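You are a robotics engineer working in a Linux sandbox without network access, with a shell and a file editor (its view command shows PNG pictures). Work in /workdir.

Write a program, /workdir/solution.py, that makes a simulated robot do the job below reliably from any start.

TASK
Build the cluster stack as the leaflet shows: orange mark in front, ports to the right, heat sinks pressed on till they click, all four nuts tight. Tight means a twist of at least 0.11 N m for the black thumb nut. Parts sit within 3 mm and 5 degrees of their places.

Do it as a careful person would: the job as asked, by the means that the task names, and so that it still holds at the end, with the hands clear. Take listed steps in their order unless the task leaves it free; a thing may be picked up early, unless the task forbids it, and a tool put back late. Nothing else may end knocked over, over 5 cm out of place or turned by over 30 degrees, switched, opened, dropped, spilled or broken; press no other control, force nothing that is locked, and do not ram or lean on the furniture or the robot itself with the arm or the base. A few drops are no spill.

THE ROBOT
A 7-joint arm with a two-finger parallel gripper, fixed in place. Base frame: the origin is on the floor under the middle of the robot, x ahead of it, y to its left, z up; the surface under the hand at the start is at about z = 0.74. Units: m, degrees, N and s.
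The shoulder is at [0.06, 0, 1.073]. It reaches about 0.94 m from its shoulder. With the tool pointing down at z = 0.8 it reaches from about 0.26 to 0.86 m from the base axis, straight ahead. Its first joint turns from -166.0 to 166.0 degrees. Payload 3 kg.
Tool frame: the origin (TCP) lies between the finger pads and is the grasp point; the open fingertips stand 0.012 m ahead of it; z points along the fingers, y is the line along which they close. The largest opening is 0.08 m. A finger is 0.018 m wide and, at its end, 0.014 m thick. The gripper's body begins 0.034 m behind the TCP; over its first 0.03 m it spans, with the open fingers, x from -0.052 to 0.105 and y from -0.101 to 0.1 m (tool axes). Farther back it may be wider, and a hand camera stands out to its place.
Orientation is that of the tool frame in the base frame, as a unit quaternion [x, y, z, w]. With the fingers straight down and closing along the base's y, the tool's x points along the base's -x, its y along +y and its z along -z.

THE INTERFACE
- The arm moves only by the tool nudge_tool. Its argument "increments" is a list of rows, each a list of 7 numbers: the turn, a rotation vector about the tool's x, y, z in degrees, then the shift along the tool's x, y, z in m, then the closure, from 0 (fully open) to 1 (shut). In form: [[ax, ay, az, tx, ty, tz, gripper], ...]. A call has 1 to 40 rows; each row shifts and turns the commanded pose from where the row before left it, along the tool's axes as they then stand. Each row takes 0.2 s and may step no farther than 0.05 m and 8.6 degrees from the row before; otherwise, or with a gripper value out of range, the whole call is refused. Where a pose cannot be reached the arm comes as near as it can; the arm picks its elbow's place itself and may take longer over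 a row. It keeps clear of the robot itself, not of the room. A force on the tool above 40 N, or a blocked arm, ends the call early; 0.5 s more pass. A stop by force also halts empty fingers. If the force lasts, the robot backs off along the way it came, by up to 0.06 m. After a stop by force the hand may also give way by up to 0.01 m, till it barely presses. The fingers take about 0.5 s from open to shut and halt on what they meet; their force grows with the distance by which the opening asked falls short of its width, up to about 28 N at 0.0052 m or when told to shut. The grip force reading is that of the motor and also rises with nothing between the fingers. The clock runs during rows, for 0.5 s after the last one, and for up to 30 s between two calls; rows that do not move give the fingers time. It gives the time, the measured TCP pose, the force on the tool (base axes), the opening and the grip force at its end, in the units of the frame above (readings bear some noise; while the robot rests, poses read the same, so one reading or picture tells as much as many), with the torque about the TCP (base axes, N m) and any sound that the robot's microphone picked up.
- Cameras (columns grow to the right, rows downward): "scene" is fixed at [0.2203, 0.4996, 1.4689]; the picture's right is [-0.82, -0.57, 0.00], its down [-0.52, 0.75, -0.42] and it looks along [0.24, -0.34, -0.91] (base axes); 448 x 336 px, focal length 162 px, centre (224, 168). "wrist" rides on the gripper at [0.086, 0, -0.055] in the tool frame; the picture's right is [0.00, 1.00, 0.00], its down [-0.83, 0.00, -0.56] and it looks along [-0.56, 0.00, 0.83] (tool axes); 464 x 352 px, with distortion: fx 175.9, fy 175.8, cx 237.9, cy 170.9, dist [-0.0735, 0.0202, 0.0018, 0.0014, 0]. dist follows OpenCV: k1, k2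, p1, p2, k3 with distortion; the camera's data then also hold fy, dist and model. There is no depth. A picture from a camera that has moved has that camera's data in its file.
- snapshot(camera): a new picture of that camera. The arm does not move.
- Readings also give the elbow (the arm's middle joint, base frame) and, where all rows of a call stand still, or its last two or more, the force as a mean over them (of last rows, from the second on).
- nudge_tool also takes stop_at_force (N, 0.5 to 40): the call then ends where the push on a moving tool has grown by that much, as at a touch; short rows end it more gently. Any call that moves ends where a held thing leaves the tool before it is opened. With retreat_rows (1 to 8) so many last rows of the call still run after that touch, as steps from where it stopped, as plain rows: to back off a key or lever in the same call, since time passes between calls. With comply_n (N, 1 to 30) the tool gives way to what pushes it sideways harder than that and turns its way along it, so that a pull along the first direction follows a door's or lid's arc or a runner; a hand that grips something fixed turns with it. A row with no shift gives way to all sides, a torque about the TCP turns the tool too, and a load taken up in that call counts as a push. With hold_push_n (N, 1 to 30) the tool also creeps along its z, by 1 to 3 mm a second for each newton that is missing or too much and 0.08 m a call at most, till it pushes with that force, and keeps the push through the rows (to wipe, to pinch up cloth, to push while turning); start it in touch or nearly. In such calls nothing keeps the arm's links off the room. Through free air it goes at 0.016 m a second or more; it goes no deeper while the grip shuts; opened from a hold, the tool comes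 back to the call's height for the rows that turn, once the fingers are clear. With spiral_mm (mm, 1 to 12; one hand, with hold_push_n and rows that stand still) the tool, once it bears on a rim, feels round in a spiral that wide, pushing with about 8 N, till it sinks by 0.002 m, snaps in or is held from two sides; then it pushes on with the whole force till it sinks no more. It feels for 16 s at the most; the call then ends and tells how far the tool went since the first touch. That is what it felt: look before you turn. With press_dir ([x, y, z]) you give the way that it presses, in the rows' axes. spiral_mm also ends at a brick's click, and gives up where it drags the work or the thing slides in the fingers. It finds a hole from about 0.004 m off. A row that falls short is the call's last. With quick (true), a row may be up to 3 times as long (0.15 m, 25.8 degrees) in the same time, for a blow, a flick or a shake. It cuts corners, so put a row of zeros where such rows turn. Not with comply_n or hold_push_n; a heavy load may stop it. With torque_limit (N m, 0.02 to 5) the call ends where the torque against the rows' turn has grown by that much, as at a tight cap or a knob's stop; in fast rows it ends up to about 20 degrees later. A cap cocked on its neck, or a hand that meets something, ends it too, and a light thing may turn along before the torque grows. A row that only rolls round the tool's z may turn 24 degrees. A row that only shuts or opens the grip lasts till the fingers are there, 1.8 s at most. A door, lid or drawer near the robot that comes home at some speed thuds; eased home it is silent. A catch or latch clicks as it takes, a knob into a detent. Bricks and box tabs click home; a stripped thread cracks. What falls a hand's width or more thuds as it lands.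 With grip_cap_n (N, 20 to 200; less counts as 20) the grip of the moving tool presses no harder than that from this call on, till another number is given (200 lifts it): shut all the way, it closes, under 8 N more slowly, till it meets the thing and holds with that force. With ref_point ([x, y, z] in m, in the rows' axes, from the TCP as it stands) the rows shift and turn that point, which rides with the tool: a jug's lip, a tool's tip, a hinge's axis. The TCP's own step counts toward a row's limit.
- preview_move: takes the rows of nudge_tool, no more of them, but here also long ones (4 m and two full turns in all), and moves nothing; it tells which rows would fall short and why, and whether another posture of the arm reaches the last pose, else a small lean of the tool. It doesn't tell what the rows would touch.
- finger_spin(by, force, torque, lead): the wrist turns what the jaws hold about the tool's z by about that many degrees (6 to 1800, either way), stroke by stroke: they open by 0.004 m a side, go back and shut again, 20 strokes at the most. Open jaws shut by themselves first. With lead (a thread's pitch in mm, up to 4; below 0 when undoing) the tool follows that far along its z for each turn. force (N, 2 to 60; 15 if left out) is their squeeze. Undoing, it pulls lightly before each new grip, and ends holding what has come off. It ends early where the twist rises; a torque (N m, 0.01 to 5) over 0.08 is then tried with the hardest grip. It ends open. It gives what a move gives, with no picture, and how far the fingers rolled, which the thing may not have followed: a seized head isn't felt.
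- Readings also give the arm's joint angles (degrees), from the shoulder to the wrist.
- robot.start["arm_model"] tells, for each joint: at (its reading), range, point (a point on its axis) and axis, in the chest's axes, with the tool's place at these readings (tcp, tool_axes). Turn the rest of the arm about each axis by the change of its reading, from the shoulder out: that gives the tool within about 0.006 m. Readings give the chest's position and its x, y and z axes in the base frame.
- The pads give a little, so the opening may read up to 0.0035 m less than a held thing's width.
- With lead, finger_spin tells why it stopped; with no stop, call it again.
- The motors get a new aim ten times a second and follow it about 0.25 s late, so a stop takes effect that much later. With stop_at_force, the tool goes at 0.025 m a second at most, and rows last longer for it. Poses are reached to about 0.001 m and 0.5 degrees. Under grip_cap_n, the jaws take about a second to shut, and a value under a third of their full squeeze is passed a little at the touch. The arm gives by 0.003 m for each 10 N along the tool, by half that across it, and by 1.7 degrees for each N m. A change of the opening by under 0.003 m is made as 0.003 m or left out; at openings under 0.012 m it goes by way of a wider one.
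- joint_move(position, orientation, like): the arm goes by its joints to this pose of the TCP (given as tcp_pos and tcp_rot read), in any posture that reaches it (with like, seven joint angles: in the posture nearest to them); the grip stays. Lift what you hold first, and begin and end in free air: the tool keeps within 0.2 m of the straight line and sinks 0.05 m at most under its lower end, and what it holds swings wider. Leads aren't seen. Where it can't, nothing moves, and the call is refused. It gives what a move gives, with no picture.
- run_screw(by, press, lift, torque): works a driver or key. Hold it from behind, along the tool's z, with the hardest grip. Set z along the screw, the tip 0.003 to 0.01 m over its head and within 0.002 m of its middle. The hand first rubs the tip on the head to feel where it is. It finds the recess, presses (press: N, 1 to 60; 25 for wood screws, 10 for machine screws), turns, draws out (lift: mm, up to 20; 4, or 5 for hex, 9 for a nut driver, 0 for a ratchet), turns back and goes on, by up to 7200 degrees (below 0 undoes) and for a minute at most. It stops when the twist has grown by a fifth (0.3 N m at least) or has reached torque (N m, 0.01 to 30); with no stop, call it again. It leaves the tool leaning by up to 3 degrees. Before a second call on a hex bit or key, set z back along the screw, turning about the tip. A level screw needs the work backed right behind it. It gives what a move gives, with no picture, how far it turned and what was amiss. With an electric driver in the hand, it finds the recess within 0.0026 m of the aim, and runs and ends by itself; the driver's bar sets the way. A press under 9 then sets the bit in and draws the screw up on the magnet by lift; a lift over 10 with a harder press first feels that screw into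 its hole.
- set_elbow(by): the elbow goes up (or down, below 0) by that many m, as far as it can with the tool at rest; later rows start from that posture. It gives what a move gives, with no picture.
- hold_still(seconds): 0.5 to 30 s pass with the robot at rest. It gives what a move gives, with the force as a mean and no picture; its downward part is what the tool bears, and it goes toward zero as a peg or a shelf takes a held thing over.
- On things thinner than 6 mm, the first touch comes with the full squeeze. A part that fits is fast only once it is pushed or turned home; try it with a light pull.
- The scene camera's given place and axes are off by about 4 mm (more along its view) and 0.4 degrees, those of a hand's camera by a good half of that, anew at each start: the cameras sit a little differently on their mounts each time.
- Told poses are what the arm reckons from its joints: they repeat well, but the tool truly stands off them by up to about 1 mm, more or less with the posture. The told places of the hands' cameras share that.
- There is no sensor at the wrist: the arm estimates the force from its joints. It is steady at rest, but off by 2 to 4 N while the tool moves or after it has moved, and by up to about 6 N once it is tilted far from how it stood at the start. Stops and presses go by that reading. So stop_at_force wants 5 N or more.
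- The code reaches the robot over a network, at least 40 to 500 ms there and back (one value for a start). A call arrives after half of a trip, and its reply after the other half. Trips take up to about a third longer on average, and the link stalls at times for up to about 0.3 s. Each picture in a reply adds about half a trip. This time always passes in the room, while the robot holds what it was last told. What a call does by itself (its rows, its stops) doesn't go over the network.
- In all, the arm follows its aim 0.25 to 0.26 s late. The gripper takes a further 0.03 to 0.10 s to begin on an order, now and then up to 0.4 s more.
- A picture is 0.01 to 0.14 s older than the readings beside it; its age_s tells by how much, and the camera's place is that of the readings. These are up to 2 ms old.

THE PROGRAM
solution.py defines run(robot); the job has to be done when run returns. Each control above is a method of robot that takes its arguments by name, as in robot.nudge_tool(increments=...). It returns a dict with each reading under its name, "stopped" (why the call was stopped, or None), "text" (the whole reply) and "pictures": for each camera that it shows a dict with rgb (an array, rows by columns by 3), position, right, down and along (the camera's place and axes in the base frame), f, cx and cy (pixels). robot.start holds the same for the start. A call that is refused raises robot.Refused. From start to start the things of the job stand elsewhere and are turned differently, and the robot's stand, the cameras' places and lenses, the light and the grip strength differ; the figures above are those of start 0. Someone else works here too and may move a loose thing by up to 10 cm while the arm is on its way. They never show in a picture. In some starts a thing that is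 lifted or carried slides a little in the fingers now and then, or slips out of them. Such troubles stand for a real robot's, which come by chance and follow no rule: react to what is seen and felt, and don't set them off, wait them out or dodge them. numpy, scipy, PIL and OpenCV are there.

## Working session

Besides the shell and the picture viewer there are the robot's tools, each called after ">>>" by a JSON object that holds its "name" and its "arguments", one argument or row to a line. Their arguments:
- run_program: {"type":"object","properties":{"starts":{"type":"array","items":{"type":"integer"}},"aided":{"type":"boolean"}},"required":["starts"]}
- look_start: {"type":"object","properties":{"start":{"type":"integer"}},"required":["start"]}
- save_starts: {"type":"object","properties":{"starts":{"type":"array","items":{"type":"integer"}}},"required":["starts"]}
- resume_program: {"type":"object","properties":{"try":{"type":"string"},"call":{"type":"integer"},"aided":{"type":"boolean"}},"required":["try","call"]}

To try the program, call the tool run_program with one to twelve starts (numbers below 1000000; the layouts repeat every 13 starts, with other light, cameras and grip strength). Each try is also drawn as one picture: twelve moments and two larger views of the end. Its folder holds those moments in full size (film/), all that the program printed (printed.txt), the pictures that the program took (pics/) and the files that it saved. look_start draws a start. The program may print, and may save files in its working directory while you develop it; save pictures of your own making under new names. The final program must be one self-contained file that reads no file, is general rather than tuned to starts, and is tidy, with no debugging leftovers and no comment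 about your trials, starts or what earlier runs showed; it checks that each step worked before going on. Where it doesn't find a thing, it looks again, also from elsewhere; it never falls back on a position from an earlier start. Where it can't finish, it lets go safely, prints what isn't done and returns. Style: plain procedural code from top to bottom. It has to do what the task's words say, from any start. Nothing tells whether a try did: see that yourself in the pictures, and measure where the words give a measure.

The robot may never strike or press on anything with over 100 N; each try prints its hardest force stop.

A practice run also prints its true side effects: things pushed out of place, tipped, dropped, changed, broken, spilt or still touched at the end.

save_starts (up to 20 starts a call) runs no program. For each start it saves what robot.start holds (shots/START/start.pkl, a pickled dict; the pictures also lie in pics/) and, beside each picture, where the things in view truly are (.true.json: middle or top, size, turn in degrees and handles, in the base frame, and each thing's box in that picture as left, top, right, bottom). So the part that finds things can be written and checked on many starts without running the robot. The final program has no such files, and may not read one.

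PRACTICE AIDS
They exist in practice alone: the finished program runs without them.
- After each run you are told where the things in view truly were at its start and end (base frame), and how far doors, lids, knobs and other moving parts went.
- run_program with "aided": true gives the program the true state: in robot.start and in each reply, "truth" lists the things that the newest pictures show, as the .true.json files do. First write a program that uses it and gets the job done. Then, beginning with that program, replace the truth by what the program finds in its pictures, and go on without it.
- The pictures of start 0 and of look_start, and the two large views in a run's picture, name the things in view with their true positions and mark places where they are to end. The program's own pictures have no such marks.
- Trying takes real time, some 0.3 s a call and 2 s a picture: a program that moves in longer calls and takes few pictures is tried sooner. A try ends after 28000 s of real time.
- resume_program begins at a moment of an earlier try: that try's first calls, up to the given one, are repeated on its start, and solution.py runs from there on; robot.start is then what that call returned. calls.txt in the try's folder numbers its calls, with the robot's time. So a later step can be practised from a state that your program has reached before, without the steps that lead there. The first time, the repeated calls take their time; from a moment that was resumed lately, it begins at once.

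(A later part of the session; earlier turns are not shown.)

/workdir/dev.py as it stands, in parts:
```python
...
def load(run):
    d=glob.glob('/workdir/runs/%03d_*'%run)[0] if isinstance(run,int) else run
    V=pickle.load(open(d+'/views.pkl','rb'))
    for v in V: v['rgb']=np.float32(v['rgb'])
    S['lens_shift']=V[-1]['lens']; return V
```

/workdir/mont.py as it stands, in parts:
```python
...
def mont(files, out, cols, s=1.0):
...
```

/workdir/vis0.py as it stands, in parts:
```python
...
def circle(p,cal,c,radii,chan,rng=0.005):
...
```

```bash
cd /workdir && ls -la && cat src/a_core.py
```

```text
total 120
drwxr-xr-x  9 agent agent  4096 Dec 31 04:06 .
drwxr-xr-x 22 root  root   4096 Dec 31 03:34 ..
drwxr-xr-x  2 agent agent  4096 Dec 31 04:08 __pycache__
-rw-r--r--  1 agent agent  2322 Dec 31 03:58 ba.py
-rw-r--r--  1 agent agent  4357 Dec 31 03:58 ba2.pkl
-rw-r--r--  1 agent agent   450 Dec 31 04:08 body.py
-rw-r--r--  1 agent agent    93 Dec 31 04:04 build.sh
-rw-r--r--  1 agent agent  1406 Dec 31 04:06 dev.py
-rw-r--r--  1 agent agent  2314 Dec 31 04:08 devrun.py
-rw-r--r--  1 agent agent  1972 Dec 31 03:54 explib.py
-rw-r--r--  1 agent agent  2951 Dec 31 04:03 joint.py
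-rw-r--r--  1 agent agent   642 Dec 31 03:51 mont.py
-rw-r--r--  1 agent agent   952 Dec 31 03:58 o.py
-rw-r--r--  1 agent agent   403 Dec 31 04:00 o2.py
drwxr-xr-x  2 agent agent  4096 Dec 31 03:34 pics
drwxr-xr-x  9 agent agent  4096 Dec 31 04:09 runs
drwxr-xr-x 15 agent agent  4096 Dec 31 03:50 shots
-rw-r--r--  1 agent agent 20326 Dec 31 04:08 solution.py
drwxr-xr-x  2 agent agent  4096 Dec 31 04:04 src
drwxr-xr-x  3 agent agent  4096 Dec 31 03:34 start0
-rw-r--r--  1 agent agent  3459 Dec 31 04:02 t1.py
-rw-r--r--  1 agent agent   348 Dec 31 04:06 t2.py
drwxr-xr-x  2 agent agent  4096 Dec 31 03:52 v
-rw-r--r--  1 agent agent  2152 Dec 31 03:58 vis0.py
import itertools

import cv2
import numpy as np
from scipy.spatial.transform import Rotation

# Lengths are in mm and angles in degrees. A pose is a 4 x 4 matrix in the robot's base frame.

UP = np.array([0.0, 0.0, 1.0])
S = {"lens_shift": np.eye(4)}


# ---------------------------------------------------------------- geometry

def pose(at=(0, 0, 0), yaw=0.0, turn=None):
    T = np.eye(4)
    T[:3, :3] = Rotation.from_rotvec((0, 0, yaw) if turn is None else turn, degrees=True).as_matrix()
    T[:3, 3] = at
    return T


def inv(T):
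    out = np.eye(4)
    out[:3, :3] = T[:3, :3].T
    out[:3, 3] = -T[:3, :3].T @ T[:3, 3]
    return out


def carry(T, points):
    return np.asarray(points, float) @ T[:3, :3].T + T[:3, 3]


def shifted(T, by):
    return pose(by) @ T


def turn_of(T):
    return Rotation.from_matrix(T[:3, :3]).as_rotvec(degrees=True)


def yaw_of(T):
    return np.degrees(np.arctan2(T[1, 0], T[0, 0]))


def tilt_of(T):
    return np.degrees(np.arccos(min(1.0, abs(T[2, 2]))))


def wrap(angle, period=360.0):
    return (angle + period / 2) % period - period / 2


def norm(v):
    return np.linalg.norm(v, axis=-1)


def unit(v):
    return v / np.maximum(norm(v), 1e-9)[..., None]


def grid(*axes):
    return np.stack(np.meshgrid(*axes, indexing="ij"), -1).reshape(-1, len(axes)).astype(float)


def nudged(T, step):
    """T shifted by step[:3] and turned about its own origin by step[3:], along the base axes."""
    out = pose(turn=step[3:]) @ T
    out[:3, 3] = T[:3, 3] + step[:3]
    return out


# ---------------------------------------------------------------- pictures

def make_view(picture, tool=None, opening=80.0):
    axes = np.column_stack([picture["right"], picture["down"], picture["along"]])
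    told = pose(1000 * np.asarray(picture["position"]), turn=Rotation.from_matrix(axes).as_rotvec(degrees=True))
    return {"rgb": np.float32(picture["rgb"]), "told": told, "tool": tool, "opening": opening,
            "focal": np.array([picture["f"], picture.get("fy", picture["f"])]),
            "centre": np.array([picture["cx"], picture["cy"]]) - 0.5,
            "dist": np.asarray(picture.get("dist", np.zeros(5)), float)}


def eye(view):
    return view["told"] @ S["lens_shift"] if view["tool"] is not None else view["told"]


def project(view, points, camera=None):
    q = carry(inv(eye(view) if camera is None else camera), points)
    depth = np.maximum(q[..., 2], 1e-3)
    x, y = np.clip(q[..., 0] / depth, -3, 3), np.clip(q[..., 1] / depth, -3, 3)
    k1, k2, p1, p2, k3 = view["dist"]
    r = x * x + y * y
    radial = 1 + r * (k1 + r * (k2 + r * k3))
    u = x * radial + 2 * p1 * x * y + p2 * (r + 2 * x * x)
    v = y * radial + 2 * p2 * x * y + p1 * (r + 2 * y * y)
    return np.stack([u, v], -1) * view["focal"] + view["centre"]


def rays(view, pixels):
    flat = (np.asarray(pixels, float).reshape(-1, 1, 2) - view["centre"]) / view["focal"]
    flat = cv2.undistortPoints(flat, np.eye(3), view["dist"]).reshape(-1, 2)
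    return unit(np.column_stack([flat, np.ones(len(flat))]) @ eye(view)[:3, :3].T)


def on_level(view, pixels, z):
    ray, origin = rays(view, pixels), eye(view)[:3, 3]
    return origin + ray * ((z - origin[2]) / np.minimum(ray[:, 2], -1e-3))[:, None]


def sample(image, pixels, how=cv2.INTER_LINEAR):
    flat = np.float32(pixels).reshape(-1, 2)
    padded = np.concatenate([flat, np.zeros((1024 - len(flat) % 1024, 2), np.float32)]).reshape(-1, 1024, 2)
    values = cv2.remap(image, padded, None, how, borderMode=cv2.BORDER_REPLICATE)
    return values.reshape(-1, *image.shape[2:])[:len(flat)].reshape(pixels.shape[:-1] + image.shape[2:])


def in_picture(view, pixels, margin=3):
    rows, columns = view["rgb"].shape[:2]
    return np.all((pixels > margin) & (pixels < [columns - 1 - margin, rows - 1 - margin]), axis=-1)


def hidden(origin, points, blockers):
    """Which points lie behind a box, seen from origin. Blockers are (pose, boxes as low and high corners)."""
    out = np.zeros(len(points), bool)
    for T, boxes in blockers:
        start = carry(inv(T), points)[:, None]
        way = carry(inv(T), origin) - start
        way[np.abs(way) < 1e-9] = 1e-9
        a, b = (boxes[:, 0] + 0.1 - start) / way, (boxes[:, 1] - 0.1 - start) / way
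        enter, leave = np.minimum(a, b).max(-1), np.maximum(a, b).min(-1)
        out |= ((enter < leave) & (leave > 0) & (enter < 1)).any(-1)
    return out


def box(x0, x1, y0, y1, z0, z1):
    return [[min(x0, x1), min(y0, y1), z0], [max(x0, x1), max(y0, y1), z1]]


def finger_boxes(opening, spare=0.0):
    steps = [(0, 14, 9, -8, 12), (4, 20, 10, -18, -8), (8, 27, 11, -36, -18)]
    return np.array([box(-half - spare, half + spare, side * (opening / 2 + inner - spare),
                         side * (opening / 2 + outer + spare), z0, z1 + spare)
                     for inner, outer, half, z0, z1 in steps for side in (-1, 1)], float)


def in_sight(view, points, blockers=()):
    blockers = list(blockers)
    if view["tool"] is not None:
        hand = np.concatenate([finger_boxes(view["opening"], 1.5), [box(-40, 26, -105, 105, -100, -32)]])
        blockers.append((view["tool"], hand))
    return in_picture(view, project(view, points)) & ~hidden(eye(view)[:3, 3], points, blockers)


# ---------------------------------------------------------------- edge fitting

def edge(points, outward, colour=(0, 0, 0), wall=0.0, weight=1.0):
    """Rows of: point, outward direction, direction along the edge, colour inside less outside, wall, weight."""
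    points, outward = np.asarray(points, float), np.asarray(outward, float)
    rest = np.tile([*unit(np.array(colour, float)), wall, weight], (len(points), 1))
    return np.hstack([points, np.broadcast_to(outward, points.shape),
                      np.broadcast_to(np.cross(UP, outward), points.shape), rest])


def ring(x, y, z, radius, count, **kind):
    angle = np.linspace(0, 2 * np.pi, count, endpoint=False)
    outward = np.column_stack([np.cos(angle), np.sin(angle), 0 * angle])
    return edge([x, y, z] + radius * outward, outward, **kind)


def rim(x, y, z, length, width, corner=1.5, pitch=3.0, **kind):
    parts = []
    for outward, reach, span in (((1, 0, 0), length, width), ((-1, 0, 0), length, width),
                                 ((0, 1, 0), width, length), ((0, -1, 0), width, length)):
        count = max(1, round((span - 2 * corner) / pitch))
        along = ((np.arange(count) + 0.5) / count - 0.5) * (span - 2 * corner)
        middle = np.array([x, y, z]) + np.array(outward) * reach / 2
        parts.append(edge(middle + along[:, None] * np.cross(UP, outward), outward, **kind))
    return np.vstack(parts)


def flanks(posts, origin):
    """The outlines of upright cylinders (x, y, radius, low, high, colour) as seen from origin."""
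    parts = []
    for x, y, radius, low, high, colour in posts:
        toward = np.array([origin[0] - x, origin[1] - y, 0.0])
        share = radius / max(norm(toward), 1e-6)
        if share > 0.3:
            continue
        for side in (-1, 1):
            outward = share * unit(toward) + side * np.sqrt(1 - share ** 2) * np.cross(UP, unit(toward))
            heights = np.linspace(low, high, max(2, round((high - low) / 2.5)))
            part = edge([x, y, 0] + radius * outward + heights[:, None] * UP, outward, colour)
            part[:, 6:9] = UP
            parts.append(part)
    return parts


def probes(view, model, T, blockers):
    """The model's edge points that this view shows well, and their normals in the picture."""
    origin = carry(inv(T), eye(view)[:3, 3])
    rows = np.vstack([model["edges"]] + flanks(model["posts"], origin))
    at, outward, along, wall = rows[:, :3], rows[:, 3:6], rows[:, 6:9], rows[:, 12]
    pixel = project(view, carry(T, at))
    tangent = unit(project(view, carry(T, at + 0.2 * along)) - pixel)
    normal = np.column_stack([tangent[:, 1], -tangent[:, 0]])
    normal *= np.sign(np.sum(normal * (project(view, carry(T, at + 0.2 * outward)) - pixel), 1))[:, None]
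    foot = np.sum(normal * (project(view, carry(T, at - wall[:, None] * UP)) - pixel), 1)
    keep = (foot < 0.5) | (foot > 3.5)
    blockers = [*blockers, (T, model["boxes"])]
    for aside in (-0.7, 0.7):
        keep &= in_sight(view, carry(T, at + aside * outward + 0.2 * UP), blockers)
    return rows[keep], pixel[keep], normal[keep]


def find_edges(view, rows, pixel, normal, reach):
    """For each probe: how far along its normal the edge lies (px), and how clear it is (0 to 1)."""
    steps = np.arange(-reach - 1.5, reach + 1.6, 0.5)
    line = sample(view["rgb"], pixel[:, None] + steps[None, :, None] * normal[:, None], cv2.INTER_CUBIC)
    drop = (line[:, :-4] + line[:, 1:-3] - line[:, 3:-1] - line[:, 4:]) / 3
    colour = rows[:, None, 9:12]
    strength = np.where(norm(colour) > 0, np.sum(drop * colour, -1), norm(drop))
    strength /= line.mean((1, 2))[:, None] + 40
    left, middle, right = strength[:, :-2], strength[:, 1:-1], strength[:, 2:]
    peaks = np.where((middle >= left) & (middle > right), np.sqrt(np.maximum(middle, 0)), 0)
    best = np.argmax(peaks * np.exp(-(steps[3:-3] / reach) ** 2), 1)
    left, middle, right, peak = (a[np.arange(len(best)), best] for a in (left, middle, right, peaks))
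    fine = np.clip(0.25 * (left - right) / np.minimum(left - 2 * middle + right, -1e-9), -0.25, 0.25)
    return steps[3:-3][best] + fine, np.clip((peak ** 2 - 0.012) / 0.04, 0, 1)


def fit_edges(views, model, T, free, blockers=(), reaches=(4, 3, 2, 1.5), lens=False):
    """Moves T (and with lens the camera on its mount) till the model's edges lie on those in the views.

    free lists how far each of x, y, z and the three turns may be off; 0 holds it. Returns the pose and
    the share of its visible edges that the pictures confirm."""
    spread = np.array([*free, *([5, 5, 5, 0.3, 0.3, 0.3] if lens else [0] * 6)], float)
    active = np.flatnonzero(spread)
    first_pose, first_lens, x, support = T, S["lens_shift"], np.zeros(12), 0.0
    for reach in reaches:
        found = []
        for view in views:
            rows, pixel, normal = probes(view, model, T, blockers)
            if len(rows):
                offset, clear = find_edges(view, rows, pixel, normal, reach)
                found.append((view, rows[:, :3], pixel + offset[:, None] * normal, normal, clear, rows[:, 13]))
        if not found:
            return T, 0.0

        def misses(x):
            moved, shift = nudged(first_pose, x[:6]), first_lens @ pose(x[6:9], turn=x[9:])
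            return np.concatenate([np.sum(normal * (project(view, carry(moved, at), view["told"] @ shift) - seen), 1)
                                   for view, at, seen, normal, _, _ in found])

        clear, weight = (np.concatenate([entry[k] for entry in found]) for k in (4, 5))
        miss = misses(x)
        slope = np.column_stack([(misses(x + 0.01 * np.eye(12)[k]) - miss) / 0.01 for k in active])
        step, prior = np.zeros(len(active)), 1 / spread[active] ** 2
        for scale in np.geomspace(reach, max(0.35, reach / 5), 6):
            trust = clear * weight / (1 + ((miss + slope @ step) / scale) ** 2)
            step = -np.linalg.solve(slope.T @ (slope * trust[:, None]) + np.diag(prior),
                                    slope.T @ (trust * miss) + prior * x[active])
        x[active] += step
        T, S["lens_shift"] = nudged(first_pose, x[:6]), first_lens @ pose(x[6:9], turn=x[9:])
        confirmed = (clear > 0.3) & (np.abs(miss + slope @ step) < 0.8)
        support = np.sum(weight * confirmed) / max(weight.sum(), 12)
    return T, support
```

```bash
cd /workdir && cat src/b_models.py src/c_motion.py devrun.py body.py dev.py build.sh mont.py
```

```text
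# ---------------------------------------------------------------- the parts
# Every part has its origin in the middle of its underside.

RODS = np.array([(39, 22), (-39, 22), (-39, -22), (39, -22)], float)
ROD_TIP, STANDOFF, PCB, SPACER, COVER, NUT, SINK = 82.0, 22.0, 1.6, 22.0, 4.0, 11.0, 15.0
CHIP = np.array([-8.0, -2.0, PCB + 2.2])
DARK, LIGHT = (-1, -1, -1), (1, 1, 1)


def part(edges, boxes, posts=()):
    return {"edges": np.vstack(edges), "boxes": np.array(boxes, float), "posts": list(posts)}


def column(x, y, half, low, high):
    return box(x - half, x + half, y - half, y + half, low, high)


def base_model():
    edges = [rim(0, 0, 11.4, 128.6, 90.7, corner=11, wall=11, weight=0.6),
             rim(0, -40.15, 12.15, 24.3, 9.3, pitch=2, colour=(1, 0.3, -0.6)),
             *(ring(x, y, STANDOFF, 4.25, 12, colour=(1, 1, -0.3)) for x, y in RODS)]
    boxes = [box(-64, 64, -45, 45, 0, 11), *(column(x, y, 1.2, STANDOFF, 81) for x, y in RODS),
             *(column(x, y, 2.5, 11, STANDOFF) for x, y in RODS)]
    return part(edges, boxes, [(x, y, 2.0, 72, 79, LIGHT) for x, y in RODS])


def board_model(gold):
    edges = [rim(0, 0, PCB - 0.4, 92.4, 58.4, pitch=4, wall=0.6, weight=0.4),
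             *(ring(x, y, PCB, 4.3, 14, colour=gold) for x, y in RODS),
             rim(-8, -2, CHIP[2], 20.8, 21, weight=0.5), rim(-34.1, 0, PCB + 1.5, 12, 14, weight=0.5),
             rim(37.5, 7.8, PCB + 15, 21, 14.3, colour=LIGHT, weight=0.4),
             rim(37.5, -7.7, PCB + 13.2, 21, 14.6, colour=LIGHT, weight=0.4)]
    boxes = [box(-46, 46, -29, 29, 0, PCB - 0.5), box(27, 48, 0.5, 15, 0, PCB + 15),
             box(27, 48, -15, -0.5, 0, PCB + 13.2), box(-28, 23, 21.5, 26.5, 0, PCB + 8.5),
             box(-28, 15, -29, -22.5, 0, PCB + 3)]
    return part(edges, boxes)


def cover_model():
    edges = [rim(0, 0, COVER, 92, 58, wall=COVER, weight=0.6),
             *(ring(x, y, COVER, 2.3, 12, colour=DARK) for x, y in RODS)]
    return part(edges, [box(-46, 46, -29, 29, 0, COVER)])


def sink_model():
    edges = [rim(x, y, SINK, 2.8, 2.8, corner=0, colour=LIGHT) for x, y in 4.7 * (grid(range(6), range(6)) - 2.5)]
    return part(edges, [column(0, 0, 13, 0, SINK)])


def spacer_model():
    edges = [ring(0, 0, SPACER, 6, 24, colour=LIGHT), ring(0, 0, SPACER, 2.4, 10, colour=DARK, weight=0.5)]
    return part(edges, [column(0, 0, 3.7, 0, SPACER)], [(0, 0, 6, 3, SPACER - 2, (0, 0, 0))])


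def nut_model():
    edges = [ring(0, 0, NUT, 9, 32, wall=NUT), ring(0, 0, NUT, 2, 10, colour=DARK)]
    return part(edges, [column(0, 0, 5.8, 0, NUT)], [(0, 0, 9, 2, NUT - 2, DARK)])


MODELS = {"base": base_model(), "green": board_model((1, 0, -0.4)), "blue": board_model((1, 0.5, -1)),
          "cover": cover_model(), "sink": sink_model(), "spacer": spacer_model(), "nut": nut_model()}


# ---------------------------------------------------------------- moving the arm

SHOULDER = np.array([60.0, 0.0, 1073.0])
FINGERS_DOWN = pose(turn=(0, 180, 0))


def tool_pose(at, yaw, lean=(0, 0, 0)):
    """Fingers down with the camera looking toward yaw, then leant by a rotation vector."""
    return pose(at, turn=lean) @ pose(yaw=yaw) @ FINGERS_DOWN


def bearing(at):
    return np.degrees(np.arctan2(at[1] - SHOULDER[1], at[0] - SHOULDER[0]))


def tool_angles(T):
    """The yaw, counted within the turn that the wrist allows at this place, and the lean."""
    axis = np.cross(-UP, T[:3, 2])
    lean = unit(axis) * np.degrees(np.arctan2(norm(axis), -T[2, 2]))
    middle = bearing(T[:3, 3]) + 45
    return middle + wrap(yaw_of(pose(turn=-lean) @ T @ FINGERS_DOWN) - middle), lean


def note(reply):
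    S["reply"] = reply
    S["tool"] = pose(1000 * np.array(reply["tcp_pos"]),
                     turn=Rotation.from_quat(reply["tcp_rot"]).as_rotvec(degrees=True))
    S["opening"] = 1000 * reply["width"]
    return reply


def follow(path, opening=None, rest=0, **options):
    """Runs through a list of tool poses. Returns whether the arm got to the last one."""
    if opening is not None:
        S["closure"] = float(np.clip(1 - opening / 80, 0, 1))
    path = list(path) + [path[-1]] * rest
    for first in range(0, len(path), 40):
        rows = []
        for T in path[first:first + 40]:
            step = inv(S["aim"]) @ T
            rows.append([*map(float, turn_of(step)), *map(float, step[:3, 3] / 1000), S["closure"]])
            S["aim"] = T
        reply = note(S["robot"].nudge_tool(increments=rows, **options))
        if reply["stopped"] or "out of reach" in reply["text"] or "comply_n" in options or "hold_push_n" in options:
            S["aim"] = S["tool"]
            return not reply["stopped"] and "out of reach" not in reply["text"]
    return True


def line(start, goal, step=40.0):
    (yaw0, lean0), (yaw1, lean1) = tool_angles(start), tool_angles(goal)
    way = goal[:3, 3] - start[:3, 3]
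    count = int(np.ceil(max(1e-6, norm(way) / step, (abs(yaw1 - yaw0) + norm(lean1 - lean0)) / 8)))
    return [tool_pose(start[:3, 3] + t * way, yaw0 + t * (yaw1 - yaw0), lean0 + t * (lean1 - lean0))
            for t in np.arange(1, count + 1) / count]


def move(*goals, step=40.0, **options):
    path = [S["aim"]]
    for goal in goals:
        path += line(path[-1], goal, step)
    return follow(path[1:], **options)


def look():
    """A picture from the hand. Its camera's place is also the finest reading of the tool's pose."""
    view = make_view(S["robot"].snapshot(camera="wrist")["pictures"]["wrist"], S["tool"], S["opening"])
    S["mounts"].append(inv(S["tool"]) @ view["told"])
    mounts = np.array(S["mounts"])
    mount = pose(mounts[:, :3, 3].mean(0), turn=Rotation.from_matrix(mounts[:, :3, :3]).mean().as_rotvec(degrees=True))
    S["mount"], view["tool"] = mount, view["told"] @ inv(mount)
    S["tool"] = view["tool"]
    return view


def begin(robot):
    S.update(robot=robot, mounts=[], closure=0.0, lens_shift=np.eye(4))
    note(robot.start)
    S["aim"] = S["tool"]


# ---- dev helpers
import pickle,time
np.set_printoptions(precision=2,suppress=True,linewidth=200)
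LOG=[]; TRUTH={}
_look=look
def look(tag=''):
    v=_look(); v['tag']=tag; v['lens']=S['lens_shift']
    LOG.append(dict(v,rgb=np.uint8(v['rgb']))); return v
def dump(): pickle.dump(LOG,open('views.pkl','wb'))
def tr(name): return [(t['centre'],t['yaw'],t['tilt']) for t in S['reply'].get('truth',[]) if name in t['name']]
def say(*a):
    r=S['reply']; print(*a,'| tool',S['tool'][:3,3],'F',r['ft_force'],'w',r['width'],r['grip_force'],r['stopped'],{k:v for k,v in r.items() if k not in KNOWN})
KNOWN={'stopped','text','t','tcp_pos','tcp_rot','ft_force','ft_torque','width','grip_force','joint angles','elbow','chest position','chest axes','truth','pictures','mean force',"joints allow a turn about the tool's z of",'arm_model'}
def facing(target,yaw,tilt,dist):
    T=tool_pose((0,0,0),yaw,-tilt*np.array([-np.sin(np.radians(yaw)),np.cos(np.radians(yaw)),0]))
    return shifted(T,np.array(target)-carry(T@S['mount'],[0,0,dist]))
def calib(B):
    c=B[:3,3]+[0,0,30]; a=bearing(c); V=[]
    for y,t,d in((0,0,170),(0,-28,170),(-80,0,160),(0,0,140),(80,0,160),(160,0,170),(80,-25,170),(0,15,160)):
        move(facing(c,a+y,t,d)); V.append(look('cal'))
    B,s=fit_edges(V,MODELS['base'],B,[5,5,5,0,0,5],lens=True,reaches=(10,8,6,4,3,2,2,1.5,1.5))
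    print('base',B[:3,3],yaw_of(B),s,'lens',S['lens_shift'][:3,3],turn_of(S['lens_shift']))
    return B
def settle(T,tol=0.35,tries=7):
    for k in range(tries):
        v=look('settle'); e=T[:3,3]-S['tool'][:3,3]; r=turn_of(T@inv(S['tool']))
        if norm(e[:2])<tol and abs(e[2])<0.8 and norm(r)<0.25: break
        g=1 if k==0 else 0.7
        A=nudged(S['aim'],g*np.r_[e,r]); follow([shifted(A,[0,0,2.5]),A])
    print('  settle',k,e,r); return v
def rise(z): move(shifted(S['aim'],[0,0,z-S['aim'][2,3]]))
def travel(T,z=880):
    if S['aim'][2,3]<z-1: rise(z)
    move(shifted(T,[0,0,max(0,z-T[2,3])]),T)
def tpose(name,near,z0=740):
    L=[t for t in ALL if name in t['name']]; t=min(L,key=lambda t:norm(np.array(t['centre'][:2])*1000-near))
    return pose([t['centre'][0]*1000,t['centre'][1]*1000,t['foot_top_z'][0]*1000],t['yaw'])
def down_to(z,step=1.2,f=6):
    ok=move(shifted(S['aim'],[0,0,z-S['tool'][2,3]]),step=step,stop_at_force=f); return ok
def run(robot):
    begin(robot); look()
    move(tool_pose([344,400,950],55))
    B=calib(pose([344,427,740],120))
    for yaw,dx,op in((120,0,60),(120,-8,30),(-60,-8,30),(30,0,30),(120,8,60),(120,14,60)):
        c=carry(B,[dx,0,100]); travel(tool_pose(c,yaw)); move(tool_pose(carry(B,[dx,0,56]),yaw),opening=op); look()
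        down_to(B[2,3]+27,1.5,5); say('probe',yaw,dx,S['tool'][2,3]-B[2,3],tr('base')); look('probe')
    rise(900)
    dump()
import pickle,glob,mont,time
exec(''.join(open(f).read() for f in sorted(glob.glob('/workdir/src/[a-y]_*.py'))))
np.set_printoptions(precision=2,suppress=True,linewidth=200)
def oldview(p):
    t=p['tcp']; T=np.eye(4); T[:3,:3]=Rotation.from_quat(t['tcp_rot']).as_matrix(); T[:3,3]=1000*np.array(t['tcp_pos'])
    v=make_view(p,T,t['width']*1000); v['truth']=p.get('truth'); v['tag']=p.get('tag'); return v
def draw(view,items,s=3,blockers=(),crop=None):
    im=cv2.resize(np.uint8(255*(view['rgb'][:,:,::-1]/255)**0.8),None,fx=s,fy=s,interpolation=cv2.INTER_CUBIC)
    allp=[]
    for model,T in items:
        rows,px,n=probes(view,model,T,blockers)
        if not len(rows): continue
        off,cl=find_edges(view,rows,px,n,2); allp.append(px)
        for p,o,c in zip(px,off,cl):
            cv2.circle(im,tuple(np.int32(((p+.5)*s-.5)*16)),20,(0,255,255) if c>.3 and abs(o)<.8 else (0,0,255),-1,cv2.LINE_AA,4)
    if crop and allp:
        c=np.vstack(allp); c=((c.min(0)+c.max(0))/2+.5)*s
        im=cv2.getRectSubPix(im,(crop,crop),(float(round(c[0]))-.5,float(round(c[1]))-.5))
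    return im
def lensinfo(): return np.r_[S['lens_shift'][:3,3],turn_of(S['lens_shift'])]
def load(run):
    d=glob.glob('/workdir/runs/%03d_*'%run)[0] if isinstance(run,int) else run
    V=pickle.load(open(d+'/views.pkl','rb'))
    for v in V: v['rgb']=np.float32(v['rgb'])
    S['lens_shift']=V[-1]['lens']; return V
cd /workdir; cat src/*.py devrun.py body.py > solution.py; python3 -m py_compile solution.py
import sys, cv2, numpy as np
def mont(files, out, cols, s=1.0):
    ims=[cv2.imread(f) if isinstance(f,str) else f for f in files]
    ims=[cv2.resize(i,None,fx=s,fy=s,interpolation=cv2.INTER_CUBIC) for i in ims]
    h=max(i.shape[0] for i in ims); w=max(i.shape[1] for i in ims)
    rows=(len(ims)+cols-1)//cols
    M=np.zeros((rows*h,cols*w,3),np.uint8)
    for k,i in enumerate(ims):
        r,c=divmod(k,cols); M[r*h:r*h+i.shape[0],c*w:c*w+i.shape[1]]=i
        cv2.putText(M,str(k),(c*w+3,r*h+14),0,0.5,(0,255,255),1)
    cv2.imwrite(out,M)
if __name__=='__main__':
    mont(sys.argv[4:],sys.argv[1],int(sys.argv[2]),float(sys.argv[3]))
```

```bash
cd /workdir && ls runs runs/008* v shots/0 shots/0/pics && python3 - <<'E'
import json,glob
for s in (0,):
    for f in glob.glob(f'shots/{s}/pics/*.true.json'):
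        d=json.load(open(f)); print(f); 
        if 'scene' in f: print(json.dumps(d)[:5000])
E
```

```text
runs:
002_start1
003_start0
004_start13
005_start2
006_start0
007_start0
008_start0

runs/008_start0:
calls.txt
film
film.png
pics
printed.txt
solution.py
views.pkl

shots/0:
pics
start.pkl

shots/0/pics:
000_scene.json
000_scene.png
000_scene.true.json
000_wrist.json
000_wrist.png
000_wrist.true.json

v:
a.png
b.png
s0.png
scenes.png
wrists.png
shots/0/pics/000_wrist.true.json
shots/0/pics/000_scene.true.json
{"time_s": 0.0, "things": [{"name": "cluster base", "centre": [0.344, 0.427, 0.781], "size": [0.13, 0.092, 0.082], "yaw": 120.0, "tilt": 0, "foot_top_z": [0.74, 0.822], "box": [199, 193, 223, 225]}, {"name": "green node board", "centre": [0.473, 0.31, 0.749], "size": [0.094, 0.058, 0.017], "yaw": -74.0, "tilt": 0, "foot_top_z": [0.74, 0.757], "box": [195, 163, 213, 184]}, {"name": "white spacer", "centre": [0.391, 0.565, 0.751], "size": [0.012, 0.012, 0.022], "yaw": 43.0, "tilt": 0, "foot_top_z": [0.74, 0.762]}, {"name": "blue node board", "centre": [0.481, 0.644, 0.765], "size": [0.094, 0.058, 0.017], "yaw": 133.0, "tilt": 0, "foot_top_z": [0.756, 0.773], "box": [145, 220, 160, 246]}, {"name": "white spacer", "centre": [0.22, 0.511, 0.751], "size": [0.012, 0.012, 0.022], "yaw": -76.0, "tilt": 0, "foot_top_z": [0.74, 0.762]}, {"name": "white spacer", "centre": [0.469, 0.522, 0.751], "size": [0.012, 0.012, 0.022], "yaw": -88.0, "tilt": 0, "foot_top_z": [0.74, 0.762]}, {"name": "vented cover", "centre": [0.572, 0.569, 0.758], "size": [0.092, 0.058, 0.004], "yaw": -45.0, "tilt": 0, "foot_top_z": [0.756, 0.76], "box": [143, 194, 157, 217]}, {"name": "clip-on heat sink", "centre": [0.526, 0.398, 0.747], "size": [0.027, 0.027, 0.015], "yaw": -125.0, "tilt": 0, "foot_top_z":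 [0.74, 0.755], "box": [180, 177, 188, 185]}, {"name": "clip-on heat sink", "centre": [0.627, 0.423, 0.747], "size": [0.027, 0.027, 0.015], "yaw": 119.0, "tilt": 0, "foot_top_z": [0.74, 0.755], "box": [161, 171, 168, 177]}, {"name": "black thumb nut", "centre": [0.516, 0.475, 0.745], "size": [0.018, 0.018, 0.011], "yaw": 66.0, "tilt": 0, "foot_top_z": [0.74, 0.751]}, {"name": "black thumb nut", "centre": [0.569, 0.371, 0.745], "size": [0.018, 0.018, 0.011], "yaw": -71.0, "tilt": 0, "foot_top_z": [0.74, 0.751]}, {"name": "black thumb nut", "centre": [0.515, 0.309, 0.745], "size": [0.018, 0.018, 0.011], "yaw": -71.0, "tilt": 0, "foot_top_z": [0.74, 0.751]}, {"name": "black thumb nut", "centre": [0.505, 0.208, 0.745], "size": [0.018, 0.018, 0.011], "yaw": -29.0, "tilt": 0, "foot_top_z": [0.74, 0.751]}]}
```

View /workdir/start0/pics/000_wrist.png

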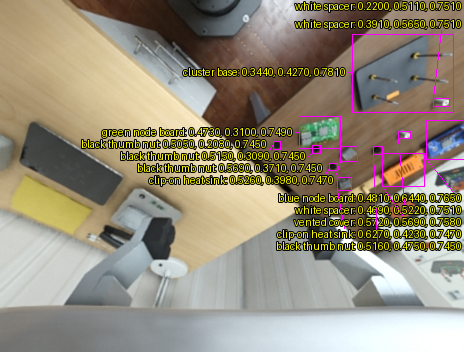

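View /workdir/start0/pics/000_scene.png

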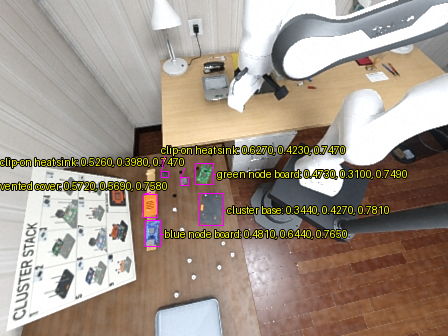

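```bash
cd /workdir && cat > maps.py <<'E'
import json,glob,cv2,numpy as np,mont
def things(s):
    L=[]
    for f in glob.glob(f'/workdir/shots/{s}/pics/*.true.json'):
        for t in json.load(open(f))['things']:
            if not any(u['name']==t['name'] and u['centre']==t['centre'] for u in L): L.append(t)
    return L
COL={'cluster base':(90,90,90),'green node board':(0,160,0),'blue node board':(200,60,0),'vented cover':(0,140,255),'white spacer':(255,255,255),'clip-on heat sink':(200,200,0),'black thumb nut':(0,0,0)}
if __name__=='__main__':
  ims=[]
  for s in range(13):
    im=np.full((420,480,3),(150,180,200),np.uint8); k=0.42
    P=lambda x,y:(int(330-y*k*1000+60),int(410-x*k*1000))
    cv2.circle(im,P(.06,0),int(800*k),(0,0,200),1); cv2.circle(im,P(0,0),4,(0,0,0),-1)
    L=things(s)
    for t in sorted(L,key=lambda t:-t['size'][0]):
        c=np.array(t['centre'][:2]);a=np.radians(t['yaw']);R=np.array([[np.cos(a),-np.sin(a)],[np.sin(a),np.cos(a)]])
        pts=[P(*(c+R@(np.array(q)*t['size'][:2])/2)) for q in((1,1),(1,-1),(-1,-1),(-1,1))]
        cv2.fillPoly(im,[np.int32(pts)],COL.get(t['name'],(255,0,255)))
        if t['name']=='cluster base': cv2.circle(im,P(*(c+R@[0,-.04])),4,(0,140,255),-1)
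        if 'board' in t['name']: cv2.circle(im,P(*(c+R@[.037,0])),4,(220,220,220),-1)
        if t['tilt']>1: cv2.putText(im,str(int(t['tilt'])),P(*c),0,.4,(0,0,255),1)
    cv2.putText(im,'n=%d'%len(L),(30,14),0,.5,(0,0,0),1)
    ims.append(im)
  mont.mont(ims,'v/maps.png',4,1)
E
python3 maps.py
```

```text
(no output)
```

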